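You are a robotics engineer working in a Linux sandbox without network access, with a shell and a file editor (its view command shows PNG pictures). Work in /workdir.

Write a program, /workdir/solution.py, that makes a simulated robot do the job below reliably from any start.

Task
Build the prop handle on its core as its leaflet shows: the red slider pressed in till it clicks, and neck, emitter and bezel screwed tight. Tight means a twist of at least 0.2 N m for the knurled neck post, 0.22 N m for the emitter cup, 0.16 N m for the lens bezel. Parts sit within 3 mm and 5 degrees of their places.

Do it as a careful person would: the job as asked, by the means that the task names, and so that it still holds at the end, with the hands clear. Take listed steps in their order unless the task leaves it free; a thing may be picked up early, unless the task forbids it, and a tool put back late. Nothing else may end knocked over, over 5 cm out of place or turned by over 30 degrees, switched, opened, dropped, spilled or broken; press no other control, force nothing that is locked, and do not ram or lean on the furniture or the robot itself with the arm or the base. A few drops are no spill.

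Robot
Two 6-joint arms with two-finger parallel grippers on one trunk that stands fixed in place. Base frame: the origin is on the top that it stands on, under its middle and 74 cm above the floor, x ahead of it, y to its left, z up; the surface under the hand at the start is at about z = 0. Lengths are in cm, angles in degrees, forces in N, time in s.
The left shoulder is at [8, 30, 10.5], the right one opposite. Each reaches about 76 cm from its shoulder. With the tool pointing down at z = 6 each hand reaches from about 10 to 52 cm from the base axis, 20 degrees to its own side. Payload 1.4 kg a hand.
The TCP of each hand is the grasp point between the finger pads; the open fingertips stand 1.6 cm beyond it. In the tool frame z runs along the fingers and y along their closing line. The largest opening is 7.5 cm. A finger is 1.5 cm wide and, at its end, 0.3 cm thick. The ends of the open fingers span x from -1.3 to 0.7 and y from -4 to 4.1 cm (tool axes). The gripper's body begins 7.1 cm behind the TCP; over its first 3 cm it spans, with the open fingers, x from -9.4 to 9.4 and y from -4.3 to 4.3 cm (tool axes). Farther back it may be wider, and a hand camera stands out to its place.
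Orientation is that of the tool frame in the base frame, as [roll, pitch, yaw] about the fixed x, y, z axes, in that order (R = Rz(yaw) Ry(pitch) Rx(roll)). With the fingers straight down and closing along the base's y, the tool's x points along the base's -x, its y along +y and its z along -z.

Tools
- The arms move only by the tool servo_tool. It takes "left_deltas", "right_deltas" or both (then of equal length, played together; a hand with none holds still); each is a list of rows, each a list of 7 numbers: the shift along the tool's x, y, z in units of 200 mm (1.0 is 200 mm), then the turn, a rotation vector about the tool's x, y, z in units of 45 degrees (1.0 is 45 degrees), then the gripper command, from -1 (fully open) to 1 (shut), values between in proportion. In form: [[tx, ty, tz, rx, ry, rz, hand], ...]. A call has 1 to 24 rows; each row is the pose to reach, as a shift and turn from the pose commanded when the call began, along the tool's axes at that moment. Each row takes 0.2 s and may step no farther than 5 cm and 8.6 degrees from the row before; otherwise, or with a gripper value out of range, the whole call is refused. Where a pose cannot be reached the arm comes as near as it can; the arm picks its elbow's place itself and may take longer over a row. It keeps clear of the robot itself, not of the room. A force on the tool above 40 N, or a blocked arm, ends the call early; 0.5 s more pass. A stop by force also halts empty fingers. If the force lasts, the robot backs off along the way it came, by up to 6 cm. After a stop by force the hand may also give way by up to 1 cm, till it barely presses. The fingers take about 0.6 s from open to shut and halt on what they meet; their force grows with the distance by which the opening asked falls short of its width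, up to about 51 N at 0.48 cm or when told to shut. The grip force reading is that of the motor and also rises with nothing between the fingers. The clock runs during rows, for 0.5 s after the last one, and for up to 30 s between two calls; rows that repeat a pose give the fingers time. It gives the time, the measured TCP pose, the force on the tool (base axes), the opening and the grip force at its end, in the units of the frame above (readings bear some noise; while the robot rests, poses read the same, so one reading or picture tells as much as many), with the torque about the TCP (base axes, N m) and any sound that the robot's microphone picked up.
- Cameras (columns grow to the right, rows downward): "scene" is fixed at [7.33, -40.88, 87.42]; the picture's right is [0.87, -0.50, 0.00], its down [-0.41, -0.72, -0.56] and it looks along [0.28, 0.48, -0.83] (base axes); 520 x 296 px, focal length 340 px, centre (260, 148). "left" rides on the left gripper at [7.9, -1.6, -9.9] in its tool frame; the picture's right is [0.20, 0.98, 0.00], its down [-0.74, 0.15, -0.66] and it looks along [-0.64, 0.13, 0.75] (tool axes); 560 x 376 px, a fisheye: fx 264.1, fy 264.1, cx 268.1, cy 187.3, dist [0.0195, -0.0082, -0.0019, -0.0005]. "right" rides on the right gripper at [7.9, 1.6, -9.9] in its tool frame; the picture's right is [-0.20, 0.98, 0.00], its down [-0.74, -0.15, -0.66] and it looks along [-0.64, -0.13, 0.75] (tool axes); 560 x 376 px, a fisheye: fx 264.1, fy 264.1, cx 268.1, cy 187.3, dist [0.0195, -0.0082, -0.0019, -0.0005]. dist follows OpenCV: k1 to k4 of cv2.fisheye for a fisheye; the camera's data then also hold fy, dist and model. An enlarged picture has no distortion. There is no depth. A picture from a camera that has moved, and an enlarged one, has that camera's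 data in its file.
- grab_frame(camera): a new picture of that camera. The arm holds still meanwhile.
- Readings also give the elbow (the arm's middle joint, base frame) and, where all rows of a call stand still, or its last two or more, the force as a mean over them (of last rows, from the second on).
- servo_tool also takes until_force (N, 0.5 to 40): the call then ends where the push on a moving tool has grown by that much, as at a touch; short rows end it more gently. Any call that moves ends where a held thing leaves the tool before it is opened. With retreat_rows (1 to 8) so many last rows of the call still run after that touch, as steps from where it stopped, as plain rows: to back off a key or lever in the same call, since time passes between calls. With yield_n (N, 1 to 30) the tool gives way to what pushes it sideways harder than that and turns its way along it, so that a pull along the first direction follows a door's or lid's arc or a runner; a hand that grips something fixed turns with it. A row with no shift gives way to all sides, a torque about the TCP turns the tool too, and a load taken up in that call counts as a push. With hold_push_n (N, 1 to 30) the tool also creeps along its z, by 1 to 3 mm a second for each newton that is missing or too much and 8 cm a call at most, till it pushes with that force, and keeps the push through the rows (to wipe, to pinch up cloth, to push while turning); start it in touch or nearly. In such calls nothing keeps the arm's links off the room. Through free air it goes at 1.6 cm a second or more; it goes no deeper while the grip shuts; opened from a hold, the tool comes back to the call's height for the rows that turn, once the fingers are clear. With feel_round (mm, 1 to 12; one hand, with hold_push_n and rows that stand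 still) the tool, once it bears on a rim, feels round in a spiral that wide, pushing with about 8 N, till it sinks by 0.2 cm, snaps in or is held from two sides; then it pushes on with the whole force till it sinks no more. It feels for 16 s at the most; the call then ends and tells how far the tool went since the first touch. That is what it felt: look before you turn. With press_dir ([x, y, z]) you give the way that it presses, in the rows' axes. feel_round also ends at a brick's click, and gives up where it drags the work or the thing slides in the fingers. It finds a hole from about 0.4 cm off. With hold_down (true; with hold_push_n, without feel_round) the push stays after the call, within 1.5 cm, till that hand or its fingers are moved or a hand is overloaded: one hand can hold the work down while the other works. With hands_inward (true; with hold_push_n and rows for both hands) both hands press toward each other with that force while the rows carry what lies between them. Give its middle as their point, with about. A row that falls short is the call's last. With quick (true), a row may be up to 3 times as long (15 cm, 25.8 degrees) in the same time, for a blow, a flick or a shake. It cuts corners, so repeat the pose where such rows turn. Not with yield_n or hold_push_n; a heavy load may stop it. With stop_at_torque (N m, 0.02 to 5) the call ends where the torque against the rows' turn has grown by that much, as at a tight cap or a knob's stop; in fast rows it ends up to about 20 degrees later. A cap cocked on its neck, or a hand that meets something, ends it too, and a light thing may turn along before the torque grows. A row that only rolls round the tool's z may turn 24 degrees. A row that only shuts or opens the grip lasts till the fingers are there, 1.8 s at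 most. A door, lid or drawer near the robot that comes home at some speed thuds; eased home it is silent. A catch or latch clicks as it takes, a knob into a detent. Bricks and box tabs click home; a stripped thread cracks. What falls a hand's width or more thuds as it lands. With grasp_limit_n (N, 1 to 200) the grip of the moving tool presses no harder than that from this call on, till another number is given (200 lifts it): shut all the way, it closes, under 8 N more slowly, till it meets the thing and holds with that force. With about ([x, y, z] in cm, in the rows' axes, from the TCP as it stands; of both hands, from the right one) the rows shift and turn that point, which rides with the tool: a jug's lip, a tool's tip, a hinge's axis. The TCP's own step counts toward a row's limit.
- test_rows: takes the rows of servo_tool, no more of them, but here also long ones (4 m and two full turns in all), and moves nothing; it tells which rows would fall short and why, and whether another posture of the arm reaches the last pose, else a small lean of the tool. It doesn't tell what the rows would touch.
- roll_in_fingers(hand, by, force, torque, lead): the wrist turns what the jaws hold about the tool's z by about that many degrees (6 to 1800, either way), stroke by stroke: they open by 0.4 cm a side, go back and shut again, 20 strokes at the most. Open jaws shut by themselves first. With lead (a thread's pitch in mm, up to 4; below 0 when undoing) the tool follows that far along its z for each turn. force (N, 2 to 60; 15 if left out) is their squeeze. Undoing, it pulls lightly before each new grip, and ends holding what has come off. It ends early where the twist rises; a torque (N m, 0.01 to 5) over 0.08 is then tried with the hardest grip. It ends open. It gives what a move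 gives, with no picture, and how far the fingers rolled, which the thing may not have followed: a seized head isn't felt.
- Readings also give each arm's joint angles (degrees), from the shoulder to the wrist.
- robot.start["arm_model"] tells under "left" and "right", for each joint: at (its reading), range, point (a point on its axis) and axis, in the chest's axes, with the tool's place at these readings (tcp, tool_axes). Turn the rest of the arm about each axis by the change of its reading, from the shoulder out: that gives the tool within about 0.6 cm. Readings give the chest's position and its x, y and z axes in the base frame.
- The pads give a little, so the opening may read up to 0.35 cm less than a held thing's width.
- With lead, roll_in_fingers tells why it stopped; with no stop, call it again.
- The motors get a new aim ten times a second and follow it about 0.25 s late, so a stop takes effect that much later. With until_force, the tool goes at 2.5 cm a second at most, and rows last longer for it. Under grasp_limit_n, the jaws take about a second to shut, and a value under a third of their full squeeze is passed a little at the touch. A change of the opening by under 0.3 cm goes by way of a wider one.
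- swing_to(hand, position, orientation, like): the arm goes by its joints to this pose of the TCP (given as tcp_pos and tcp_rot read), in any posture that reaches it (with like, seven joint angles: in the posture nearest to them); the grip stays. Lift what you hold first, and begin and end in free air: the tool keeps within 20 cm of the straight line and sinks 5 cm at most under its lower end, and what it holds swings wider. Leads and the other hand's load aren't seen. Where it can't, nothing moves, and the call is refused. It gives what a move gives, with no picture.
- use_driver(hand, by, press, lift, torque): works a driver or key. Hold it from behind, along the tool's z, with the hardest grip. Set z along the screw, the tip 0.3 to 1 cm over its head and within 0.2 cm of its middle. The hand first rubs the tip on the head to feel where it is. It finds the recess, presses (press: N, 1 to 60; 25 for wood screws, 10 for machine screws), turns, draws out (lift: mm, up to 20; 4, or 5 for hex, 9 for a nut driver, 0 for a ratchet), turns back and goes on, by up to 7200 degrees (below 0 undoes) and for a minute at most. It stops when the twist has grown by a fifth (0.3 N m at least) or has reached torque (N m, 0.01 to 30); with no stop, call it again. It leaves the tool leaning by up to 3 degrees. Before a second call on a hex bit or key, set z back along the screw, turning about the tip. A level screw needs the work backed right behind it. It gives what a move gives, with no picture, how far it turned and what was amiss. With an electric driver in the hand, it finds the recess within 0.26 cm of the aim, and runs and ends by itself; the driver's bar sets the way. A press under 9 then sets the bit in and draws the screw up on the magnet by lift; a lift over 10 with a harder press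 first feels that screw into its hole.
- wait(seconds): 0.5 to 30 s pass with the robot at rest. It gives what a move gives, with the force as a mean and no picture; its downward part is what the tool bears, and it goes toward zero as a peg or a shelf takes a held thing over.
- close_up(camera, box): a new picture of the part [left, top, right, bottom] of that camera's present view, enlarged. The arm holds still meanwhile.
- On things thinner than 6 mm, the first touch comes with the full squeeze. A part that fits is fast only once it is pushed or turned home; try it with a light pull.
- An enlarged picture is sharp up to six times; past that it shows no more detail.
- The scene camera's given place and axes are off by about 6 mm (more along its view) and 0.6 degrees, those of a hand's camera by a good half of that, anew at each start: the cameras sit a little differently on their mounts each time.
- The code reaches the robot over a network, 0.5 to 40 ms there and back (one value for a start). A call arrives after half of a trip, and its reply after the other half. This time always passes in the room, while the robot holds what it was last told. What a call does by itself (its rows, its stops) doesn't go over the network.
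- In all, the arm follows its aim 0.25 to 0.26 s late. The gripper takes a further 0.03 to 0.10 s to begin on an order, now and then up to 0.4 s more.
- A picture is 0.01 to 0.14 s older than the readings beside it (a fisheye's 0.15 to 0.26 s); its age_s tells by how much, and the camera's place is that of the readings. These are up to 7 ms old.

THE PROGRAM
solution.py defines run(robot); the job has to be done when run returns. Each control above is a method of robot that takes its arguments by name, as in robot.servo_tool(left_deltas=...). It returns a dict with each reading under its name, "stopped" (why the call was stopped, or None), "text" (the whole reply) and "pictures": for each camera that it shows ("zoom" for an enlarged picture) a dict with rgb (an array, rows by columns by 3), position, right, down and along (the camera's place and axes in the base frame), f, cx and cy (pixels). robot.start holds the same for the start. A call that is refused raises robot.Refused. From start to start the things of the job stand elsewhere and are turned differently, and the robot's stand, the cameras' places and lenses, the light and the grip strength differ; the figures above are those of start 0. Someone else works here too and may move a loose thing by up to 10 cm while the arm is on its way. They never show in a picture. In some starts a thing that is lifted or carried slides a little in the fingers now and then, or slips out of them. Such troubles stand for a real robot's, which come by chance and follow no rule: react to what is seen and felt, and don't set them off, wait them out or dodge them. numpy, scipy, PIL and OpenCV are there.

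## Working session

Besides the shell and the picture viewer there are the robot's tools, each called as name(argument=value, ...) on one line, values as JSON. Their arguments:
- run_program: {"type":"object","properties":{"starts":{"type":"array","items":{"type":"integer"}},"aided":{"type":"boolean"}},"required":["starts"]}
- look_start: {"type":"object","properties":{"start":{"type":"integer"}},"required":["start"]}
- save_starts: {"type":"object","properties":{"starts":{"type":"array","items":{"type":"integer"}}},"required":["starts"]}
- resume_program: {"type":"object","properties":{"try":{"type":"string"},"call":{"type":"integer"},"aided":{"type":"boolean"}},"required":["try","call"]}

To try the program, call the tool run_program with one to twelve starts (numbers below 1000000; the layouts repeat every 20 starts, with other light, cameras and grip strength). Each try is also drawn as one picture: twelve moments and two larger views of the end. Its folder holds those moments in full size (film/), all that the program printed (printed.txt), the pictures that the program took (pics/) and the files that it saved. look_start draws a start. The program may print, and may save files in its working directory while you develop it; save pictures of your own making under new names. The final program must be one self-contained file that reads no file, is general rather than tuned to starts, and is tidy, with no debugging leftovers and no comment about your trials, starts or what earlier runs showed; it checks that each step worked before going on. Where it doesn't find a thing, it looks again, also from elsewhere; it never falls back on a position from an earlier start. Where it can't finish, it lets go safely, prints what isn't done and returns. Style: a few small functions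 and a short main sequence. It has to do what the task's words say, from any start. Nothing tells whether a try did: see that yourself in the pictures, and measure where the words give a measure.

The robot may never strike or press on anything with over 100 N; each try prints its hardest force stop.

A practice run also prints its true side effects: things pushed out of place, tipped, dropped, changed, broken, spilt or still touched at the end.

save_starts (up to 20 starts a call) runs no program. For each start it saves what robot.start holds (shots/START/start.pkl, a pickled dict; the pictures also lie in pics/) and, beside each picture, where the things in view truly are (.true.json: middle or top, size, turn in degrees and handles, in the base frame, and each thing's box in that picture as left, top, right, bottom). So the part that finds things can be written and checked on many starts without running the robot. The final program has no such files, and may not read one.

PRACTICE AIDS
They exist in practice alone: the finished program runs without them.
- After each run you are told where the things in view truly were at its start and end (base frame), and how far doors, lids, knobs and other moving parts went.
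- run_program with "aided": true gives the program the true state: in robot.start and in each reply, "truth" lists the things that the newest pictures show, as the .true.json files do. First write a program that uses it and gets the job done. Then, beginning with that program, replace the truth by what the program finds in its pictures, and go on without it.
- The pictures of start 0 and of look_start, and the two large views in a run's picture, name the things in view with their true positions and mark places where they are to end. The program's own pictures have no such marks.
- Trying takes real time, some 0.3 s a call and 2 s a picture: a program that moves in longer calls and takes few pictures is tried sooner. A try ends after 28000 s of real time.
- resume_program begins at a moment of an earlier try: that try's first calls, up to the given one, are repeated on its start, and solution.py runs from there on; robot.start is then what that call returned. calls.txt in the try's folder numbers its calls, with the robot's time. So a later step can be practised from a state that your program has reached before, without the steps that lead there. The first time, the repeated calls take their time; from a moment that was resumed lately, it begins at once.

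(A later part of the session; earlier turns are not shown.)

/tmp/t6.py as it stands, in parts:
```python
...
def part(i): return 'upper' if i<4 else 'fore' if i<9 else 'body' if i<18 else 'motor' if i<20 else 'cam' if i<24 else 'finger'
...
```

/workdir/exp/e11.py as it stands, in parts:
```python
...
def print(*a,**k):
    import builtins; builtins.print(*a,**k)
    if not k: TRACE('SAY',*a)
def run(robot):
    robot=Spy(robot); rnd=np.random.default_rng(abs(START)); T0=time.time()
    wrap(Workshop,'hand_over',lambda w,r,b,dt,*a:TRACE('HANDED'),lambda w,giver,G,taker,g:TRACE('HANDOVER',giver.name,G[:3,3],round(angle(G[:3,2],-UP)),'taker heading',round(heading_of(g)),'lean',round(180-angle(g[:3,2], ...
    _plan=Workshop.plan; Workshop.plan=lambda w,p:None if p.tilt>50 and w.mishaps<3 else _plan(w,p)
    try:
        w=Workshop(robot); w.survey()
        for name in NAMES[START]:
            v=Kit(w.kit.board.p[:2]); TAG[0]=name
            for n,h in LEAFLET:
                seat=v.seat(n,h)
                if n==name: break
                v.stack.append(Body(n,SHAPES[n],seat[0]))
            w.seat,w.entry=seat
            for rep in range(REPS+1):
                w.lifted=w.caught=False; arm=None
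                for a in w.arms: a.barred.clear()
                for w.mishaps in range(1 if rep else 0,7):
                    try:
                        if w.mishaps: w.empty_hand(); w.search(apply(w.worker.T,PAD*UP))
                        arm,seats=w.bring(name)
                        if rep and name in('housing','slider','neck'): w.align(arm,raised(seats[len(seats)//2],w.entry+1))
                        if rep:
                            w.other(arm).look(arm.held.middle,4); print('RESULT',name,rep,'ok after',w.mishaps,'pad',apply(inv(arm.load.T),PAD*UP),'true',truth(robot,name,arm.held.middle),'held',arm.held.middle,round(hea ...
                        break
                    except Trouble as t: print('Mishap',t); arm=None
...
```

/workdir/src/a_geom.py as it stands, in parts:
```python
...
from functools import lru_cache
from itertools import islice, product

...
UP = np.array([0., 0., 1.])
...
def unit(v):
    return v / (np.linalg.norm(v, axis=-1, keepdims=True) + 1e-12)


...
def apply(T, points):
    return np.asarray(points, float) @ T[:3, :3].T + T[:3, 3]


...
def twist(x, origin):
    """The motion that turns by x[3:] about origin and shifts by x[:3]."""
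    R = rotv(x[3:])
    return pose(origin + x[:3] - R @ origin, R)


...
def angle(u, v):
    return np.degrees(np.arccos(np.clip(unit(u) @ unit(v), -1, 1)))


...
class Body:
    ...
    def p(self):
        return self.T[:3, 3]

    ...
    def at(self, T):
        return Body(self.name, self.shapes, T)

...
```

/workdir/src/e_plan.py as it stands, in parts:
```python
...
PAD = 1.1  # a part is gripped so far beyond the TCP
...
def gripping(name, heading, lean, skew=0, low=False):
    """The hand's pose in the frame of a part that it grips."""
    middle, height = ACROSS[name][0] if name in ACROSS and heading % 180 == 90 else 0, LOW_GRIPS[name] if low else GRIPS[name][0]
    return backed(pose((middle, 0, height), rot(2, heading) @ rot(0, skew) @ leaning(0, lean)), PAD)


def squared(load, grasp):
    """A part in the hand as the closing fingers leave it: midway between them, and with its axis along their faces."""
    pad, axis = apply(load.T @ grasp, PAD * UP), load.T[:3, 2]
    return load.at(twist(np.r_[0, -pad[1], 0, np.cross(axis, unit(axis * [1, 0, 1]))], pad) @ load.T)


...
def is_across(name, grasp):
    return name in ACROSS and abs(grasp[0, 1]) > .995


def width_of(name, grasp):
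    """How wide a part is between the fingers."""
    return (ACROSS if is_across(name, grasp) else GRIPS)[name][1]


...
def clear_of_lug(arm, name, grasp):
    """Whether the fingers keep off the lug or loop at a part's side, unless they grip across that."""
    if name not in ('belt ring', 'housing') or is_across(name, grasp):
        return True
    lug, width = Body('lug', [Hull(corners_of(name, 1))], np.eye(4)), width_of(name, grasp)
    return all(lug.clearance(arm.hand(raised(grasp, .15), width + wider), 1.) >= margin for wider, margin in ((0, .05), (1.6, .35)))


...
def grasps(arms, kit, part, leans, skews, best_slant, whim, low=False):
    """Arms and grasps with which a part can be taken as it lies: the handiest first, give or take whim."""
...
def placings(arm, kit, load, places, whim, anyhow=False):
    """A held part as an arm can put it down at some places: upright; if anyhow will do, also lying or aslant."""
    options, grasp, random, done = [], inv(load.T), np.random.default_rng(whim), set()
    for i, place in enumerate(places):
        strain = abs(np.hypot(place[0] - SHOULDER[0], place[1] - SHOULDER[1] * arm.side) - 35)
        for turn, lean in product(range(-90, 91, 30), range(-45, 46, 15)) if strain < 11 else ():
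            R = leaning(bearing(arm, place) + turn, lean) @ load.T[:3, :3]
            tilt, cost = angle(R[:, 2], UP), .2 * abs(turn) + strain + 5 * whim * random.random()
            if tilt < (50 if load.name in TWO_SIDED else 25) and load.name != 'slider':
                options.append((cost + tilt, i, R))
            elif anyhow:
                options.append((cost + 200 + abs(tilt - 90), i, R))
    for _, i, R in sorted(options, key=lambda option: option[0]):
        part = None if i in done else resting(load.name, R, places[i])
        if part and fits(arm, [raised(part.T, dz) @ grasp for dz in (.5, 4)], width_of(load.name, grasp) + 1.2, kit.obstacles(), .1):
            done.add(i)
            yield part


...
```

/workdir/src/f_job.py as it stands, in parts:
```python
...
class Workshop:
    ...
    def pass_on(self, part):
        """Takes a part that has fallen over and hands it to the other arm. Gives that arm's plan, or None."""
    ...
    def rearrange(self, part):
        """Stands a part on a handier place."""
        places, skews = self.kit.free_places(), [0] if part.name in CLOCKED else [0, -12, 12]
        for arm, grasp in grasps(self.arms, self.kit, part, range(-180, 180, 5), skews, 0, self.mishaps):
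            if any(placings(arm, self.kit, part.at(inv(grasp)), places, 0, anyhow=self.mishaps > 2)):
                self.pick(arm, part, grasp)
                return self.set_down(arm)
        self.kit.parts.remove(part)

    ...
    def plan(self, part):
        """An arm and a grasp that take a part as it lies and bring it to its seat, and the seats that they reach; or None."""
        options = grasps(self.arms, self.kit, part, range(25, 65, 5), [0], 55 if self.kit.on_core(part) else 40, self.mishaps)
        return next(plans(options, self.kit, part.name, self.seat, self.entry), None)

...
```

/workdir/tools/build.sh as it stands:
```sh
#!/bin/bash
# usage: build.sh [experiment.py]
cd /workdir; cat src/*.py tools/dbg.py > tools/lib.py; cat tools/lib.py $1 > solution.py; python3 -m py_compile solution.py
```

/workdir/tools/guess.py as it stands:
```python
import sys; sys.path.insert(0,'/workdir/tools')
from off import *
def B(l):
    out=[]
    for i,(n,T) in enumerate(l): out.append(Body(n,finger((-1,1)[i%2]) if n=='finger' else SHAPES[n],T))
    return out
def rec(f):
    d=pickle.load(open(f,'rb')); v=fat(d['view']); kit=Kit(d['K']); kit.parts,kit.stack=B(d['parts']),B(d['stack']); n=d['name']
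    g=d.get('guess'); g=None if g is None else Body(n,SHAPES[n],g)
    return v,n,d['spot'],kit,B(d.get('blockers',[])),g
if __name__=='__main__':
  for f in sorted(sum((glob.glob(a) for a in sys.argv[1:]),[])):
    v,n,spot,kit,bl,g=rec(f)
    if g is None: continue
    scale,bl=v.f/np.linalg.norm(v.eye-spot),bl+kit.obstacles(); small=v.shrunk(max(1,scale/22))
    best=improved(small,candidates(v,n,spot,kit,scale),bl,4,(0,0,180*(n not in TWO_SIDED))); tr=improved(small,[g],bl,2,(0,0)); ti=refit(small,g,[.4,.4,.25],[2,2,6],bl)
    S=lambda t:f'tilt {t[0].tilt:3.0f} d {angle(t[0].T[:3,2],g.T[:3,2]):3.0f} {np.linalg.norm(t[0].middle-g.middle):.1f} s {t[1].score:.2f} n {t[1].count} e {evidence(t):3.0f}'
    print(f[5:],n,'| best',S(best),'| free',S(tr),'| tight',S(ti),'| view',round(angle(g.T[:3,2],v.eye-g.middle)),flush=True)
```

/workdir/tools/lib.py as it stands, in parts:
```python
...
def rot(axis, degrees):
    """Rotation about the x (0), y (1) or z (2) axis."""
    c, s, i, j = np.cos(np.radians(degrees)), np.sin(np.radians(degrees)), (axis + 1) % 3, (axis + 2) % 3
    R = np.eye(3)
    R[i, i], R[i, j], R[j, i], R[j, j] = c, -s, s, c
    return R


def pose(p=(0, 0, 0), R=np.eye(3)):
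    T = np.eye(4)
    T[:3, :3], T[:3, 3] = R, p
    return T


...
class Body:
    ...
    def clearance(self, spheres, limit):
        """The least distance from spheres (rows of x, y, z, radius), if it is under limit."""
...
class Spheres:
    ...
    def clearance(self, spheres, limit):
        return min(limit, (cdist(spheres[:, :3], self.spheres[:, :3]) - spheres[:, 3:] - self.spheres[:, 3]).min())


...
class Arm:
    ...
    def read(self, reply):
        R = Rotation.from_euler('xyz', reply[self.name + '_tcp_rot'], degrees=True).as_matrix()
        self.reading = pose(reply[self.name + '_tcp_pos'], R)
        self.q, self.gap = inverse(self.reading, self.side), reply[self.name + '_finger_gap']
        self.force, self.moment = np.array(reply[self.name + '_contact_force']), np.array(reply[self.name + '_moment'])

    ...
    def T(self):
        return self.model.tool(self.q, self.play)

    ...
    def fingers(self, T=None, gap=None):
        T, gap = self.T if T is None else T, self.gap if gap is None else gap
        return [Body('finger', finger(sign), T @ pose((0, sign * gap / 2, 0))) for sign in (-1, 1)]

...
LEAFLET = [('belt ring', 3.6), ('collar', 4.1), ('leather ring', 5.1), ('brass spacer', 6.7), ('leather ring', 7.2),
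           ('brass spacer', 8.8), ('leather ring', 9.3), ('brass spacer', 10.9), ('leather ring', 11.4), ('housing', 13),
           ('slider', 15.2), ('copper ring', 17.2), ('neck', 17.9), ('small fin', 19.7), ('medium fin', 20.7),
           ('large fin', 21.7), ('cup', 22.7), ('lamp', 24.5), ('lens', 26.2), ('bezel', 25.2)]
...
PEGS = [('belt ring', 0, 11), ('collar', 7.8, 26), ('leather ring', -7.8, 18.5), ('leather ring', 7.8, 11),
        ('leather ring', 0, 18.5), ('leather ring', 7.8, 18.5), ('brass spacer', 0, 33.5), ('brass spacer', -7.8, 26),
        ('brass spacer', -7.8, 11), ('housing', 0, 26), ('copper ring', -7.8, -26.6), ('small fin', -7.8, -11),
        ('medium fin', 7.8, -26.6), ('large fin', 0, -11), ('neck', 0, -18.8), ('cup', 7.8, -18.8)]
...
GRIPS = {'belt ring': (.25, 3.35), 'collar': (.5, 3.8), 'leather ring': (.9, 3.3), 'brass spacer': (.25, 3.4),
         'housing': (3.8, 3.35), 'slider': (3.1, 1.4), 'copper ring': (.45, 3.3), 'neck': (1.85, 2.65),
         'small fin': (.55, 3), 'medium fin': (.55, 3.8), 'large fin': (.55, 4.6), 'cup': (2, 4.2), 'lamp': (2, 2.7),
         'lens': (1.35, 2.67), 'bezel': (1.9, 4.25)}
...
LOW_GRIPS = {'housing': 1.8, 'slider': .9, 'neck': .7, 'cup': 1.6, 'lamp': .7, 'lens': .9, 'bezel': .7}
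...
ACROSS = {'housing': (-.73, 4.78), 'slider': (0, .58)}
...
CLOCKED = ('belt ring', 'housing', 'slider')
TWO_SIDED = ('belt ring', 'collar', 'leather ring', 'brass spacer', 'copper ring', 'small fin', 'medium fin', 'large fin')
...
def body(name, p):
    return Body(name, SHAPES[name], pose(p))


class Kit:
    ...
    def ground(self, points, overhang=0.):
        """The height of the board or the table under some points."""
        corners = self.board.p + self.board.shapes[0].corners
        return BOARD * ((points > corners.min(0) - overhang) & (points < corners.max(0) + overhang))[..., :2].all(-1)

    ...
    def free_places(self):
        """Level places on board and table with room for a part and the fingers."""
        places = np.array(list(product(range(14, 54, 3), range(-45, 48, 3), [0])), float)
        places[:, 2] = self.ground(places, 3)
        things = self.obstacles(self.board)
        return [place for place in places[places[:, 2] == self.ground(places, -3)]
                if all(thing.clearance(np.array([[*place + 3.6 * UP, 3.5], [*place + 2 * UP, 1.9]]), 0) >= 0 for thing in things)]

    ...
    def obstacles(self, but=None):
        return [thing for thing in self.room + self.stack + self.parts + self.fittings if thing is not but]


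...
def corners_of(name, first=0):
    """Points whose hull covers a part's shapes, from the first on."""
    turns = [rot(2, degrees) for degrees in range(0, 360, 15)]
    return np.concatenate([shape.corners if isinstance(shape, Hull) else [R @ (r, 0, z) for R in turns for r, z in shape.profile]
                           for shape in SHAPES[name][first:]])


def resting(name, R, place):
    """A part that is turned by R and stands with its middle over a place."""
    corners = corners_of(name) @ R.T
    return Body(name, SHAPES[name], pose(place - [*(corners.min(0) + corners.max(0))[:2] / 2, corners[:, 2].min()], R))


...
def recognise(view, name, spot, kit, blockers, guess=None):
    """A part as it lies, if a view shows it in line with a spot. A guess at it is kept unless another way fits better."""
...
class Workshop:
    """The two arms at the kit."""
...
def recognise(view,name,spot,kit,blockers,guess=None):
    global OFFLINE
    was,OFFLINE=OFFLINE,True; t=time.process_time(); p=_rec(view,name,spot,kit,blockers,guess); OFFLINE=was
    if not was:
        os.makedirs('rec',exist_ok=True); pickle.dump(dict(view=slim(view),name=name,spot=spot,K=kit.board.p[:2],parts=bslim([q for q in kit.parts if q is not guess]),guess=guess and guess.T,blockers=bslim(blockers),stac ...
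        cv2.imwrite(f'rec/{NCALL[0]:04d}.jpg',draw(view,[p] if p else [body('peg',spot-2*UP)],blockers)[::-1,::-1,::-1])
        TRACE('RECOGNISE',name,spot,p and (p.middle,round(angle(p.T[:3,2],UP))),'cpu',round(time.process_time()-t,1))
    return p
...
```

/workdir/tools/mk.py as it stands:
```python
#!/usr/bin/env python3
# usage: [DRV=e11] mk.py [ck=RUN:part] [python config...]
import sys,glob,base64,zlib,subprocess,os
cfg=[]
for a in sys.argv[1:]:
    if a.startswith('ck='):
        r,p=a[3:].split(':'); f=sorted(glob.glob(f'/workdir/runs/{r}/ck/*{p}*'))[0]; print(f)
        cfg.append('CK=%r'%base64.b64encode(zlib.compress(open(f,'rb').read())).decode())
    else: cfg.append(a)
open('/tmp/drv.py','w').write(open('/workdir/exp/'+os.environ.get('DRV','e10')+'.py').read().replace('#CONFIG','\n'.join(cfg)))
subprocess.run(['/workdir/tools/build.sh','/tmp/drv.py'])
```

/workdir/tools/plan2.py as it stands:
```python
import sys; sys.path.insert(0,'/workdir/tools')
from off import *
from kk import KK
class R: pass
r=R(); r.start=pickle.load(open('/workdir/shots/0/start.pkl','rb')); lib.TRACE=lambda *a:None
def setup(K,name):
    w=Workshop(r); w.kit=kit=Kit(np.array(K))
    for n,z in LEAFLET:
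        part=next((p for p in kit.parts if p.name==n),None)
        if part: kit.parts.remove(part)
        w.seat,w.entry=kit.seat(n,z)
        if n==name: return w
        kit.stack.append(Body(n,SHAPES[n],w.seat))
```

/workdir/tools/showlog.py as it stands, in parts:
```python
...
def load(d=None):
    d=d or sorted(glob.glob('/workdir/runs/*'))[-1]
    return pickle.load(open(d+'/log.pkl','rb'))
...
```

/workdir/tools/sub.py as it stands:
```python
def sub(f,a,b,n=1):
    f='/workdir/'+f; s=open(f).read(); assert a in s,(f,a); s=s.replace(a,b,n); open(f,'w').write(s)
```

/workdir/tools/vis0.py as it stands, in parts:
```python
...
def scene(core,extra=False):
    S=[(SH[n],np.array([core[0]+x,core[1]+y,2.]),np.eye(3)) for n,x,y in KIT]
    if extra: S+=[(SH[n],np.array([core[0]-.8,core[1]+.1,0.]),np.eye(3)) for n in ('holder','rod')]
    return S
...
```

```bash
cd /workdir && export OMP_NUM_THREADS=1 OPENBLAS_NUM_THREADS=1 && cat > /tmp/ed.py <<'E'
import sys; sys.path.insert(0,'/workdir/tools')
from sub import sub
sub('src/a_geom.py','import islice, product','import chain, islice, product')
sub('src/e_plan.py','''    """The hand's pose in the frame of a part that it grips."""
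    middle, height = ACROSS[name][0] if name in ACROSS and heading % 180 == 90 else 0, LOW_GRIPS[name] if low else GRIPS[name][0]
''','''    """The hand's pose in the frame of a part that it grips: from end to end, if it is askew by 90 degrees."""
    middle, height = ACROSS[name][0] if name in ACROSS and heading % 180 == 90 else 0, LOW_GRIPS[name] if low else GRIPS[name][0]
    if abs(skew) == 90:
        middle, height = 0, body(name, UP).height / 2
''')
sub('src/e_plan.py','''    """A part in the hand as the closing fingers leave it: midway between them, and with its axis along their faces."""
    pad, axis = apply(load.T @ grasp, PAD * UP), load.T[:3, 2]
    return load.at(twist(np.r_[0, -pad[1], 0, np.cross(axis, unit(axis * [1, 0, 1]))], pad) @ load.T)
''','''    """A part in the hand as the closing fingers leave it: midway between them, and square to their faces."""
    pad, axis = apply(load.T @ grasp, PAD * UP), load.T[:3, 2]
    turn = np.cross(axis, unit(axis * ([0, 1, 0] if is_endwise(grasp) else [1, 0, 1])))
    return load.at(twist(np.r_[0, -pad[1], 0, turn], pad) @ load.T)
''')
sub('src/e_plan.py','''def width_of(name, grasp):
    """How wide a part is between the fingers."""
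    return (ACROSS''','''def is_endwise(grasp):
    return abs(grasp[2, 1]) > .9


def width_of(name, grasp):
    """How wide a part is between the fingers."""
    return body(name, UP).height if is_endwise(grasp) else (ACROSS''')
sub('src/e_plan.py',"""or is_across(name, grasp):
        return True""","""or is_across(name, grasp) or is_endwise(grasp):
        return True""")
sub('src/e_plan.py',"options.append((cost + 200 + abs(tilt - 90), i, R))","options.append((cost + 200 + abs(tilt - 90) + .1 * abs(lean), i, R))")
sub('src/f_job.py','''        """Stands a part on a handier place."""
        places, skews = self.kit.free_places(), [0] if part.name in CLOCKED else [0, -12, 12]
        for arm, grasp in grasps(self.arms, self.kit, part, range(-180, 180, 5), skews, 0, self.mishaps):
''','''        """Stands a part on a handier place; if that can't be done, lays it there."""
        places, skews = self.kit.free_places(), [0] if part.name in CLOCKED else [0, -12, 12]
        for arm, grasp in chain(grasps(self.arms, self.kit, part, range(-180, 180, 5), skews, 0, self.mishaps),
                                grasps(self.arms, self.kit, part, range(45, 135, 15), [-90, 90], 0, self.mishaps)):
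''')
E
python3 /tmp/ed.py; tools/mk.py; cat > tools/cases.py <<'E'
import sys; sys.path.insert(0,'/workdir/tools')
from plan2 import *
from guess import rec
class Done(Exception): pass
def how(w,part,ms=(1,2,3,5)):
    def pick(arm,p,g): raise Done(f'{arm.name} endwise={is_endwise(g)} slant {angle((p.T@g)[:3,2],-UP):.0f}')
    w.pick=pick
    for w.mishaps in ms:
        if part not in w.kit.parts: w.kit.parts.insert(0,part)
        if w.plan(part): return 'plan',w.mishaps
        try:
            if part.tilt>50 and part.name in LOW_GRIPS: w.pass_on(part)
        except Done as d: return 'pass',w.mishaps,str(d)
        try: w.rearrange(part)
        except Done as d: return 'endwise' if 'True' in str(d) else 'rearrange',w.mishaps,str(d)
    return 'none',
if __name__=='__main__':
  for f in ['runs/046_start2/rec/0251.pkl','runs/046_start13/rec/0143.pkl','runs/046_start12/rec/0067.pkl']:
    v,n,spot,kit,bl,g=rec(f); part=recognise(v,n,spot,kit,bl); part.loose=True
    w=setup(kit.board.p[:2],n); w.kit.parts=kit.parts; t=time.process_time()
    print(f,n,how(w,part),time.process_time()-t)
E
python3 tools/cases.py; cat tools/kk.py | head -20
```

```text
runs/046_start2/rec/0251.pkl slider ('rearrange', 3, 'right endwise=False slant 0') 2.951205575
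runs/046_start13/rec/0143.pkl neck ('endwise', 3, 'left endwise=True slant 15') 23.767458559000005
runs/046_start12/rec/0067.pkl housing ('endwise', 3, 'left endwise=True slant 16') 10.702613585000002
KK={0: (34.3, 4.0), 1: (34.3, 9.0), 2: (29.3, -6.0), 3: (29.3, 4.0), 4: (34.3, 4.0), 5: (34.3, 4.0), 6: (29.3, -1.0), 7: (34.3, 4.0), 8: (29.3, -1.0), 9: (34.3, -1.0), 10: (34.3, 4.0), 11: (34.3, 4.0), 12: (34.3, 9.0), 13: (34.3, 14.0), 14: (34.3, 4.0), 15: (34.3, 4.0), 16: (34.3, -1.0), 17: (34.3, 4.0), 18: (34.3, 9.0), 19: (34.3, -1.0)}
```

```bash
cd /workdir && export OMP_NUM_THREADS=1 OPENBLAS_NUM_THREADS=1 && python3 - <<'E'
s=open('exp/e11.py').read()
s=s.replace("    _plan=Workshop.plan; Workshop.plan=lambda w,p:None if p.tilt>50 and w.mishaps<3 else _plan(w,p)\n",
"""    global grasps
    _g=grasps
    def grasps(arms,kit,part,leans,skews,slant,whim,low=False): return _g(arms,kit,part,leans,skews,slant,whim,low) if 90 in skews or whim!=3 or not 70<part.tilt<110 else iter(())
""").replace("range(1 if rep else 0,7)","range(3 if rep else 0,10)")
open('exp/e12.py','w').write(s)
E
cat > tools/cover.py <<'E'
import sys; sys.path.insert(0,'/workdir/tools')
from cases import *
rnd=np.random.default_rng(int(sys.argv[1]))
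names=sorted(set(n for n,_ in LEAFLET))
def gap(w,part):
    c=corners_of(part.name); c=np.concatenate([c,(c+c[rnd.permutation(len(c))])/2]); S=np.c_[apply(part.T,c),np.zeros(len(c))]
    return min(o.clearance(S,1.) for o in w.kit.obstacles(w.kit.board) if o.name!='table and walls')
for it in range(400):
    n=names[rnd.integers(len(names))]; L=rnd.integers(20); w=setup(KK[L],n); K=np.array(KK[L])
    home=next((K+(x,y) for m,x,y in PEGS if m==n),K+rnd.uniform((-15,-30),(12,15)))
    lying=n in('slider','neck') or rnd.random()<(.7 if n in('housing','cup','lamp') else .25)
    tilt={'neck':102,'cup':61,'lens':56}.get(n,90)*lying or 180*(rnd.random()<.2 and n not in TWO_SIDED)
    spin={'housing':rnd.choice([76.3,-76.3])+180,'slider':rnd.choice([0,90]),'belt ring':0}.get(n,0)
    if n=='belt ring': tilt=lying=0
    while 1:
        yaw=rnd.uniform(0,360); p=np.r_[home+rnd.random()*(K-home)+rnd.normal(size=2)*6,0]; p[2]=w.kit.ground(p)
        part=resting(n,rot(2,yaw)@rot(1,tilt)@rot(2,spin),p)
        if gap(w,part)>.02: break
    d=rot(2,yaw)@(0,.05,0)*rnd.choice([-1,1])
    for k in range(int(rnd.uniform(0,200 if lying and n not in('slider','housing') else 30))):
        q=part.at(pose(d)@part.T)
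        if gap(w,q)<.02 or w.kit.ground(q.middle)!=p[2]: break
        part=q
    part.loose=True; t=time.process_time(); g=gap(w,part)
    print(n,'L',L,part.middle,'tilt',tilt,'yaw',round(yaw),'gap',round(g,2),how(w,part),round(time.process_time()-t),flush=True)
E
(timeout 1100 python3 tools/cover.py 1 > /tmp/c1.txt 2>&1 &) ; (timeout 1100 python3 tools/cover.py 2 > /tmp/c2.txt 2>&1 &) ; sleep 15; cat /tmp/c1.txt /tmp/c2.txt; DRV=e12 tools/mk.py "NAMES={2:['slider','lamp'],13:['neck','slider'],12:['housing','neck'],7:['housing','lamp']}" REPS=2; cp -r src bak/src12
```

```text
lamp L 10 [ 51.   -17.53   2.35] tilt 0 yaw 68 gap 0.94 ('plan', 1) 0
bezel L 18 [22.07  7.63  3.34] tilt 90 yaw 125 gap 1.0 ('pass', 1, 'left endwise=False slant 15') 1
lens L 7 [ 45.06 -13.03   2.53] tilt 56 yaw 159 gap 1.0 ('rearrange', 1, 'right endwise=False slant 1') 4
housing L 16 [27.66  7.62  3.3 ] tilt 0 yaw 80 gap 0.03 ('plan', 1) 0
copper ring L 12 [29.52 -0.54  2.95] tilt 90 yaw 32 gap 1.0 ('rearrange', 1, 'right endwise=False slant 5') 1
leather ring L 9 [28.44 12.63  2.  ] tilt 0 yaw 178 gap 0.0 ('plan', 1) 0
slider L 12 [30.12 -4.51  1.9 ] tilt 90 yaw 217 gap 0.81 ('plan', 1) 0
belt ring L 0 [39.29  6.38  1.45] tilt 0 yaw 39 gap 0.49 ('rearrange', 1, 'left endwise=False slant 0') 1
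small fin L 19 [ 31.13 -10.69   1.7 ] tilt 0 yaw 189 gap 0.2 ('plan', 1) 0
copper ring L 8 [26.03  3.78  2.95] tilt 90 yaw 165 gap 0.03 ('plan', 1) 0
large fin L 8 [19.33 -7.32  1.7 ] tilt 0 yaw 275 gap 1.0 ('plan', 1) 0
lens L 5 [42.58  1.77  2.24] tilt 0 yaw 58 gap 1.0 ('plan', 1) 0
leather ring L 15 [22.79 24.88  2.  ] tilt 0 yaw 156 gap 1.0 ('plan', 1) 0
small fin L 1 [29.74 -3.23  2.7 ] tilt 90 yaw 250 gap 1.0 ('rearrange', 1, 'right endwise=False slant 10') 1
bezel L 1 [42.63 -5.73  2.55] tilt 0 yaw 335 gap 0.04 ('plan', 1) 0
leather ring L 2 [32.72  7.21  2.  ] tilt 0 yaw 15 gap 1.0 ('plan', 1) 0
copper ring L 18 [ 28.42 -18.72   2.95] tilt 90 yaw 220 gap 0.08 ('rearrange', 1, 'right endwise=False slant 0') 1
neck L 5 [ 30.09 -21.74   2.27] tilt 102 yaw 127 gap 0.06 ('pass', 1, 'right endwise=False slant 17') 1
leather ring L 4 [22.94  8.56  2.  ] tilt 0 yaw 64 gap 1.0 ('plan', 1) 0
bezel L 12 [27.63  1.21  2.55] tilt 180 yaw 82 gap 0.39 ('pass', 1, 'left endwise=False slant 10') 1
lens L 3 [35.62  4.89  2.24] tilt 0 yaw 166 gap 1.0 ('plan', 1) 0
leather ring L 14 [38.64  8.65  2.  ] tilt 0 yaw 203 gap 1.0 ('plan', 1) 0
medium fin L 4 [35.47 -4.09  1.7 ] tilt 0 yaw 17 gap 0.04 ('plan', 1) 0
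leather ring L 17 [27.56 20.47  2.94] tilt 90 yaw 189 gap 0.06 ('rearrange', 1, 'left endwise=False slant 0') 1
housing L 14 [37.84  9.35  2.95] tilt 90 yaw 138 gap 0.05 ('endwise', 3, 'left endwise=True slant 16') 7
cup L 3 [18.69  1.07  2.78] tilt 180 yaw 69 gap 1.0 ('pass', 1, 'left endwise=False slant 10') 1
brass spacer L 11 [31.52 10.63  1.45] tilt 0 yaw 316 gap 1.0 ('plan', 1) 0
```

run_program(starts=[2,7,12,13], aided=true)

```text
start 2: the program ran to its end; ended at 723 s after 317 calls; force stops 0; side effects: none; picture: runs/048_start2/film.png
truly, at the start (base frame, cm): belt ring middle [29.3, 4.1, 2.3], turned -90.0 degrees; ribbed collar middle [37.1, 20.0, 2.5], turned -90.0 degrees; leather grip ring middle [21.5, 12.5, 2.8], turned -90.0 degrees; brass spacer middle [29.3, 27.5, 2.3], turned -90.0 degrees; leather grip ring middle [37.1, 5.0, 2.8], turned -90.0 degrees; brass spacer middle [21.5, 20.0, 2.3], turned -90.0 degrees; leather grip ring middle [29.3, 12.5, 2.8], turned -90.0 degrees; brass spacer middle [21.5, 5.0, 2.3], turned -90.0 degrees; leather grip ring middle [37.1, 12.5, 2.8], turned -90.0 degrees; switch housing middle [28.6, 20.0, 4.1], turned -90.0 degrees; copper ring middle [21.5, -32.6, 2.4], turned -90.0 degrees; small cooling fin middle [21.5, -17.0, 2.5], turned -90.0 degrees; medium cooling fin middle [37.1, -32.6, 2.5], turned -90.0 degrees; large cooling fin middle [29.3, -17.0, 2.5], turned -90.0 degrees; lamp module middle [12.3, -0.2, 1.2], turned -103.0 degrees; green lens middle [18.6, -8.5, 2.2], turned 99.0 degrees
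truly, at the end (base frame, cm): belt ring middle [29.3, 4.1, 2.3], turned -90.0 degrees; leather grip ring middle [21.5, 12.5, 2.8], turned -90.0 degrees; brass spacer middle [29.3, 27.5, 2.3], turned -90.0 degrees; leather grip ring middle [37.1, 5.0, 2.8], turned -90.0 degrees; brass spacer middle [21.5, 20.0, 2.3], turned -90.0 degrees; leather grip ring middle [29.3, 12.5, 2.8], turned -90.0 degrees; brass spacer middle [21.5, 5.0, 2.3], turned -90.0 degrees; leather grip ring middle [37.1, 12.5, 2.8], turned -90.0 degrees; switch housing middle [28.6, 20.0, 4.1], turned -90.0 degrees; copper ring middle [21.5, -32.6, 2.4], turned -90.0 degrees; small cooling fin middle [21.5, -17.0, 2.5], turned -90.0 degrees; medium cooling fin middle [37.1, -32.6, 2.5], turned -90.0 degrees; large cooling fin middle [29.3, -17.0, 2.5], turned -90.0 degrees; lamp module middle [19.3, 29.3, 2.5], turned -25.0 degrees; green lens middle [18.6, -8.5, 2.2], turned 99.0 degrees; switch slider middle [17.7, -11.9, 1.6], turned -116.0 degrees
Mishap no grasp fits the slider as it lay
RESULT slider 1 ok after 4 pad [-0.47 -0.12  3.02] true None held [26.9  -5.81 20.06] 9 267
Mishap no grasp fits the slider as it lay
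Mishap the slider lies otherwise than it seemed
RESULT slider 2 ok after 5 pad [-0.53 -0.07  3.02] true None held [26.92 -5.81 20.02] 9 418
RESULT lamp 1 ok after 3 pad [-0.    0.01  1.95] true ([28.3, -5.8, 29.7], 110.0, 0) held [29.12 -5.46 29.52] -2 532
Mishap no grasp fits the lamp as it lay
RESULT lamp 2 ok after 4 pad [-0.03  0.01  1.88] true ([28.6, -5.7, 29.2], -162.0, 1) held [29.49 -5.25 29.24] -47 648

start 7: the program ran to its end; ended at 1043 s after 428 calls; force stops 0; side effects: none; picture: runs/048_start7/film.png
truly, at the start (base frame, cm): belt ring middle [34.3, 14.1, 2.3], turned -90.0 degrees; ribbed collar middle [42.1, 30.0, 2.5], turned -90.0 degrees; leather grip ring middle [26.5, 22.5, 2.8], turned -90.0 degrees; brass spacer middle [34.3, 37.5, 2.3], turned -90.0 degrees; leather grip ring middle [42.1, 15.0, 2.8], turned -90.0 degrees; brass spacer middle [26.5, 30.0, 2.3], turned -90.0 degrees; leather grip ring middle [34.3, 22.5, 2.8], turned -90.0 degrees; brass spacer middle [26.5, 15.0, 2.3], turned -90.0 degrees; leather grip ring middle [42.1, 22.5, 2.8], turned -90.0 degrees; switch housing middle [33.6, 30.0, 4.1], turned -90.0 degrees; copper ring middle [26.5, -22.6, 2.4], turned -90.0 degrees; small cooling fin middle [26.5, -7.0, 2.5], turned -90.0 degrees; medium cooling fin middle [42.1, -22.6, 2.5], turned -90.0 degrees; large cooling fin middle [34.3, -7.0, 2.5], turned -90.0 degrees; lamp module middle [23.5, 2.5, 2.4], turned -141.0 degrees; green lens middle [42.7, -32.9, 2.2], turned 36.0 degrees
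truly, at the end (base frame, cm): belt ring middle [34.3, 14.1, 2.3], turned -90.0 degrees; ribbed collar middle [42.1, 30.0, 2.5], turned -90.0 degrees; leather grip ring middle [26.5, 22.5, 2.8], turned -90.0 degrees; brass spacer middle [34.3, 37.5, 2.3], turned -90.0 degrees; leather grip ring middle [42.1, 15.0, 2.8], turned -90.0 degrees; brass spacer middle [26.5, 30.0, 2.3], turned -90.0 degrees; leather grip ring middle [34.3, 22.5, 2.8], turned -90.0 degrees; brass spacer middle [26.5, 15.0, 2.3], turned -90.0 degrees; leather grip ring middle [42.1, 22.5, 2.8], turned -90.0 degrees; switch housing middle [30.2, 37.4, 3.5], turned -67.0 degrees; copper ring middle [26.5, -22.6, 2.4], turned -90.0 degrees; small cooling fin middle [26.5, -7.0, 2.5], turned -90.0 degrees; medium cooling fin middle [42.1, -22.6, 2.5], turned -90.0 degrees; large cooling fin middle [34.3, -7.0, 2.5], turned -90.0 degrees; lamp module middle [38.3, -30.2, 2.5], turned 29.0 degrees; green lens middle [42.7, -32.9, 2.2], turned 36.0 degrees
Mishap no grasp fits the housing as it lay
Mishap no grasp fits the housing as it lay
Mishap no grasp fits the housing as it lay
Mishap no grasp fits the housing as it lay
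RESULT housing 1 ok after 7 pad [ 0.02 -0.06  3.74] true ([32.8, 3.9, 22.2], -82.0, 0) held [33.08  4.64 22.19] 9 508
Mishap no grasp fits the housing as it lay
Mishap the housing lies otherwise than it seemed
Mishap no grasp fits the housing as it lay
Mishap the housing lies otherwise than it seemed
RESULT housing 2 ok after 7 pad [-0.02 -0.14  3.73] true ([32.8, 3.8, 22.0], -81.0, 0) held [33.03  4.56 22.12] 8 803
Mishap no grasp fits the lamp as it lay
RESULT lamp 1 ok after 4 pad [-0.01  0.    2.  ] true ([33.1, 4.2, 29.7], -168.0, 2) held [32.8   4.71 29.57] -43 937
Mishap no grasp fits the lamp as it lay
RESULT lamp 2 ok after 4 pad [0.   0.06 2.05] true ([33.5, 4.0, 29.4], -153.0, 0) held [33.2   4.72 29.34] -38 1052

start 12: the program ran to its end; ended at 1155 s after 494 calls; force stops 0; side effects: none; picture: runs/048_start12/film.png
truly, at the start (base frame, cm): belt ring middle [34.3, 19.1, 2.3], turned -90.0 degrees; ribbed collar middle [42.1, 35.0, 2.5], turned -90.0 degrees; leather grip ring middle [26.5, 27.5, 2.8], turned -90.0 degrees; brass spacer middle [34.3, 42.5, 2.3], turned -90.0 degrees; leather grip ring middle [42.1, 20.0, 2.8], turned -90.0 degrees; brass spacer middle [26.5, 35.0, 2.3], turned -90.0 degrees; leather grip ring middle [34.3, 27.5, 2.8], turned -90.0 degrees; brass spacer middle [26.5, 20.0, 2.3], turned -90.0 degrees; leather grip ring middle [42.1, 27.5, 2.8], turned -90.0 degrees; switch housing middle [33.6, 35.0, 4.1], turned -90.0 degrees; copper ring middle [26.5, -17.6, 2.4], turned -90.0 degrees; small cooling fin middle [26.5, -2.0, 2.5], turned -90.0 degrees; medium cooling fin middle [42.1, -17.6, 2.5], turned -90.0 degrees; large cooling fin middle [34.3, -2.0, 2.5], turned -90.0 degrees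; lamp module middle [23.4, 13.4, 2.4], turned -87.0 degrees; green lens middle [21.4, -0.7, 2.2], turned 128.0 degrees
truly, at the end (base frame, cm): belt ring middle [34.3, 19.1, 2.3], turned -90.0 degrees; ribbed collar middle [42.1, 35.0, 2.5], turned -90.0 degrees; leather grip ring middle [26.5, 27.5, 2.8], turned -90.0 degrees; brass spacer middle [34.3, 42.5, 2.3], turned -90.0 degrees; leather grip ring middle [42.1, 20.0, 2.8], turned -90.0 degrees; brass spacer middle [26.4, 35.0, 2.3], turned -91.0 degrees; leather grip ring middle [34.3, 27.5, 2.8], turned -90.0 degrees; brass spacer middle [26.5, 20.0, 2.3], turned -90.0 degrees; leather grip ring middle [42.1, 27.5, 2.8], turned -90.0 degrees; switch housing middle [27.3, -24.4, 2.8], turned 57.0 degrees; copper ring middle [26.5, -17.6, 2.4], turned -90.0 degrees; small cooling fin middle [26.5, -2.0, 2.5], turned -90.0 degrees; medium cooling fin middle [42.1, -17.6, 2.5], turned -90.0 degrees; large cooling fin middle [34.3, -2.0, 2.5], turned -90.0 degrees; lamp module middle [23.4, 13.4, 2.4], turned -87.0 degrees; green lens middle [21.4, -0.7, 2.2], turned 128.0 degrees
Mishap no grasp fits the housing as it lay
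RESULT housing 1 ok after 4 pad [ 0.15 -0.04  3.77] true ([32.7, 8.9, 22.1], -83.0, 0) held [33.92  9.65 22.16] 8 329
Mishap no grasp fits the housing as it lay
RESULT housing 2 ok after 4 pad [-0.02 -0.08  3.74] true ([32.8, 8.8, 22.2], -83.0, 0) held [33.97  9.57 22.03] 8 529
Mishap no grasp fits the neck as it lay
RESULT neck 1 ok after 4 pad [-0.05  0.07  1.93] true None held [33.96  9.61 22.94] -35 727
Mishap the neck is not where it was
Mishap the neck is not to be seen
Mishap the neck is not to be seen
Mishap the neck is not to be seen
Mishap the neck is not to be seen
Mishap the neck is not to be seen
Mishap the neck is not to be seen
RESULT neck 2 FAILED

start 13: the program ran to its end; ended at 810 s after 387 calls; force stops 0; side effects: none; picture: runs/048_start13/film.png
truly, at the start (base frame, cm): belt ring middle [34.3, 24.1, 2.3], turned -90.0 degrees; ribbed collar middle [42.1, 40.0, 2.5], turned -90.0 degrees; leather grip ring middle [26.5, 32.5, 2.8], turned -90.0 degrees; brass spacer middle [34.3, 47.5, 2.3], turned -90.0 degrees; leather grip ring middle [42.1, 25.0, 2.8], turned -90.0 degrees; brass spacer middle [26.5, 40.0, 2.3], turned -90.0 degrees; leather grip ring middle [34.3, 32.5, 2.8], turned -90.0 degrees; brass spacer middle [26.5, 25.0, 2.3], turned -90.0 degrees; leather grip ring middle [42.1, 32.5, 2.8], turned -90.0 degrees; switch housing middle [33.6, 40.0, 4.1], turned -90.0 degrees; copper ring middle [26.5, -12.6, 2.4], turned -90.0 degrees; small cooling fin middle [26.5, 3.0, 2.5], turned -90.0 degrees; medium cooling fin middle [42.1, -12.6, 2.5], turned -90.0 degrees; large cooling fin middle [34.3, 3.0, 2.5], turned -90.0 degrees; lamp module middle [47.4, -7.1, 2.4], turned 19.0 degrees; green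 lens middle [17.7, 9.6, 1.0], turned 84.0 degrees
truly, at the end (base frame, cm): belt ring middle [34.3, 24.1, 2.3], turned -90.0 degrees; ribbed collar middle [42.1, 40.0, 2.5], turned -90.0 degrees; leather grip ring middle [26.5, 32.5, 2.8], turned -90.0 degrees; brass spacer middle [34.3, 47.5, 2.3], turned -90.0 degrees; leather grip ring middle [42.2, 25.1, 2.8], turned -97.0 degrees; brass spacer middle [26.5, 40.0, 2.3], turned -90.0 degrees; leather grip ring middle [34.3, 32.5, 2.8], turned -90.0 degrees; brass spacer middle [26.5, 25.0, 2.3], turned -90.0 degrees; leather grip ring middle [42.1, 32.4, 2.8], turned -89.0 degrees; switch housing middle [33.6, 40.0, 4.1], turned -90.0 degrees; copper ring middle [26.5, -12.6, 2.4], turned -90.0 degrees; small cooling fin middle [26.5, 3.0, 2.5], turned -90.0 degrees; medium cooling fin middle [42.1, -12.6, 2.5], turned -90.0 degrees; large cooling fin middle [34.3, 3.0, 2.5], turned -90.0 degrees; lamp module middle [47.4, -7.1, 2.4], turned 19.0 degrees; green lens middle [17.7, 9.6, 1.0], turned 84.0 degrees
Mishap no grasp fits the neck as it lay
RESULT neck 1 ok after 4 pad [-0.18 -0.02  1.89] true None held [33.51 14.1  22.97] 76 229
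Mishap no grasp fits the neck as it lay
RESULT neck 2 ok after 4 pad [0.02 0.21 1.7 ] true None held [33.54 14.14 22.96] -127 370
Mishap no grasp fits the slider as it lay
Mishap no grasp fits the slider as it lay
RESULT slider 1 ok after 5 pad [ 0.17 -0.08  2.98] true None held [31.05 13.73 20.05] 9 600
Mishap no grasp fits the slider as it lay
RESULT slider 2 ok after 4 pad [ 0.02 -0.19  2.92] true None held [31.14 13.7  20.01] 8 739
```

```bash
cd /workdir && cat /tmp/c1.txt /tmp/c2.txt > /tmp/c.txt; wc -l /tmp/c.txt; grep -o "('[a-z]*'" /tmp/c.txt | sort | uniq -c; grep "'none'" /tmp/c.txt | sort; echo; grep -n "SAY\|NOPLAN\|RECOGNISE\|PICK\|SETDOWN\|HAND" runs/048_start12/trace.txt | cut -c1-170 | sed -n '/RESULT neck 1/,$p' | head -40; echo;  grep -n "SAY\|NOPLAN\|RECOGNISE\|PICK\|SETDOWN\|HAND" runs/048_start7/trace.txt | cut -c1-170 | head -50
```

```text
800 /tmp/c.txt
     16 ('endwise'
      6 ('none'
    142 ('pass'
    516 ('plan'
    120 ('rearrange'
belt ring L 12 [29.1  21.28  1.45] tilt 0 yaw 207 gap 0.28 ('none',) 20
belt ring L 17 [43.16 17.75  1.45] tilt 0 yaw 261 gap 0.3 ('none',) 16
belt ring L 2 [33.47 -9.    1.45] tilt 0 yaw 338 gap 0.11 ('none',) 7
slider L 11 [36.19 -4.05  1.54] tilt 90 yaw 115 gap 0.32 ('none',) 2
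slider L 2 [33.15 -5.5   1.9 ] tilt 90 yaw 289 gap 0.22 ('none',) 1
small fin L 17 [20.98 -6.11  0.5 ] tilt 0 yaw 219 gap 1.0 ('none',) 5

399:[285] SAY RESULT neck 1 ok after 4 pad [-0.05  0.07  1.93] true None held [33.96  9.61 22.94] -35 727
410:[293] RECOGNISE neck [ 49.74 -31.83   1.3 ] (array([ 46.85, -33.08,   2.08]), 113) cpu 3.2
411:[293] NOPLAN neck [ 49.14 -31.7    3.2 ] 0.0
412:[293] PICK neck right [ 46.85 -33.08   2.08] tilt 113 heading 29 slant 18 lean 95
416:[296] RECOGNISE neck [ 46.85 -33.08   2.08] None cpu 3.9
417:[296] SAY Mishap the neck is not where it was
467:[329] SAY Mishap the neck is not to be seen
514:[360] SAY Mishap the neck is not to be seen
570:[397] SAY Mishap the neck is not to be seen
619:[429] SAY Mishap the neck is not to be seen
665:[459] SAY Mishap the neck is not to be seen
717:[493] SAY Mishap the neck is not to be seen
718:[493] SAY RESULT neck 2 FAILED

61:[38] RECOGNISE bezel [ 29.94 -30.41   1.3 ] (array([ 28.9 , -29.74,   2.55]), 0) cpu 4.2
62:[39] RECOGNISE lamp [23.77  4.42  1.3 ] (array([23.18,  3.14,  2.35]), 0) cpu 3.4
63:[40] RECOGNISE lens [ 43.6  -32.89   1.3 ] (array([ 42.32, -32.41,   2.24]), 0) cpu 4.1
65:[40] PICK housing left [33.87 30.51  4.1 ] tilt 0 heading -18 slant 40 lean 40
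92:[61] RECOGNISE housing [43.3  36.33  1.3 ] (array([40.57, 35.8 ,  3.34]), 89) cpu 12.2
93:[61] NOPLAN housing [40.49 37.9   3.3 ] 0.0
94:[61] PICK housing left [40.57 35.8   3.34] tilt 89 heading 2 slant 8 lean 90
98:[64] RECOGNISE housing [40.57 35.8   3.34] (array([40.79, 35.87,  2.93]), 90) cpu 11.5
111:[75] SETDOWN [40.35 36.18  8.94] cpu 0.5
112:[75] SAY Mishap no grasp fits the housing as it lay
116:[78] RECOGNISE housing [42.49 37.16  1.3 ] (array([40.5 , 35.99,  2.95]), 90) cpu 10.5
117:[78] NOPLAN housing [40.86 33.92  2.95] 0.1
118:[78] PICK housing left [40.5  35.99  2.95] tilt 90 heading 10 slant 10 lean 90
122:[81] RECOGNISE housing [40.5  35.99  2.95] (array([40.42, 36.07,  2.95]), 90) cpu 11.2
135:[92] SETDOWN [37.48 41.63  8.16] cpu 0.5
136:[92] SAY Mishap no grasp fits the housing as it lay
140:[95] RECOGNISE housing [39.33 43.2   1.3 ] (array([37.47, 41.69,  2.95]), 90) cpu 10.6
141:[95] NOPLAN housing [38.13 39.69  2.95] 0.1
142:[95] PICK housing left [37.47 41.69  2.95] tilt 90 heading -72 slant 15 lean 95
147:[99] RECOGNISE housing [37.47 41.69  2.95] (array([37.47, 41.69,  2.95]), 90) cpu 11.6
163:[112] SETDOWN [16.6   1.63  6.7 ] cpu 3.6
164:[112] SAY Mishap no grasp fits the housing as it lay
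170:[116] RECOGNISE housing [19.77  0.19  0.1 ] (array([17.06, -0.29,  1.75]), 90) cpu 10.0
171:[116] NOPLAN housing [17.76 -2.27  1.75] 0.1
172:[116] PICK housing right [17.06 -0.29  1.75] tilt 90 heading 20 slant 13 lean 90
180:[122] RECOGNISE housing [17.06 -0.29  1.75] (array([17.05, -0.19,  1.75]), 90) cpu 10.2
195:[134] SETDOWN [16.89  2.11  6.4 ] cpu 0.5
196:[134] SAY Mishap no grasp fits the housing as it lay
202:[138] RECOGNISE housing [17.74  3.79  0.1 ] (array([16.96,  2.36,  1.75]), 90) cpu 11.3
203:[138] NOPLAN housing [18.95  1.7   1.75] 0.1
204:[138] PICK housing left [16.96  2.36  1.75] tilt 90 heading -18 slant 14 lean 90
212:[144] RECOGNISE housing [16.96  2.36  1.75] (array([16.86,  2.35,  1.75]), 90) cpu 11.4
219:[150] HANDOVER left [31.56 29.41  9.39] 47 taker heading 18 lean 40
239:[167] HANDED
265:[184] SAY RESULT housing 1 ok after 7 pad [ 0.02 -0.06  3.74] true ([32.8, 3.9, 22.2], -82.0, 0) held [33.08  4.64 22.19] 9 508
276:[192] RECOGNISE housing [ 38.38 -31.03   1.3 ] (array([ 37.36, -30.86,   3.06]), 90) cpu 10.3
277:[192] NOPLAN housing [ 36.93 -32.91   3.04] 0.0
278:[192] PICK housing right [ 37.36 -30.86   3.06] tilt 90 heading -12 slant 5 lean 90
282:[195] RECOGNISE housing [ 37.36 -30.86   3.06] (array([ 37.41, -30.96,   2.96]), 91) cpu 11.3
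298:[208] SETDOWN [17.07  3.26  6.76] cpu 2.2
299:[208] SAY Mishap no grasp fits the housing as it lay
303:[211] RECOGNISE housing [17.09  4.49  0.1 ] (array([16.97,  2.68,  2.75]), 90) cpu 11.5
304:[211] NOPLAN housing [14.98  3.35  2.75] 0.1
305:[211] PICK housing right [16.97  2.68  2.75] tilt 90 heading 161 slant 5 lean 85
311:[215] RECOGNISE housing [16.97  2.68  2.75] (array([17.2 ,  3.43,  1.74]), 90) cpu 12.3
312:[215] SAY Mishap the housing lies otherwise than it seemed
313:[215] NOPLAN housing [19.19  2.77  1.74] 0.1
314:[215] PICK housing right [17.2   3.43  1.74] tilt 90 heading 72 slant 11 lean 90
320:[219] RECOGNISE housing [17.2   3.43  1.74] (array([17.07,  3.29,  1.75]), 90) cpu 11.2
334:[231] SETDOWN [ 38.55 -27.04   7.96] cpu 1.5
```

```bash
cd /workdir && ls runs/048_start12/pics | tail -4 && ls runs/048_start12/pics | sed -n '/^29[0-9]/p;/^3[0-2][0-9]/p' | grep png | tr '\n' ' '; python3 -c "
import cv2,numpy as np,glob
fs=['runs/048_start12/rec/0293.jpg','runs/048_start12/rec/0296.jpg',sorted(glob.glob('runs/048_start12/pics/*scene.png'))[-1],sorted(glob.glob('runs/048_start12/film/*.png'))[-1]]
ims=[cv2.imread(f) for f in fs]
ims=[cv2.resize(i,(int(400*i.shape[1]/i.shape[0]),400)) for i in ims]
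a=np.hstack([ims[0],ims[2]]); b=np.hstack([ims[1],ims[3]]); w=max(a.shape[1],b.shape[1])
cv2.imwrite('v/three.png',np.vstack([np.pad(i,((0,0),(0,w-i.shape[1]),(0,0))) for i in (a,b)]))"
```

```text
546_left.json
546_left.png
547_scene.json
547_scene.png
292_left.png 293_zoom.png 307_zoom.png 310_zoom.png 323_zoom.png 324_zoom.png 328_zoom.png 
```

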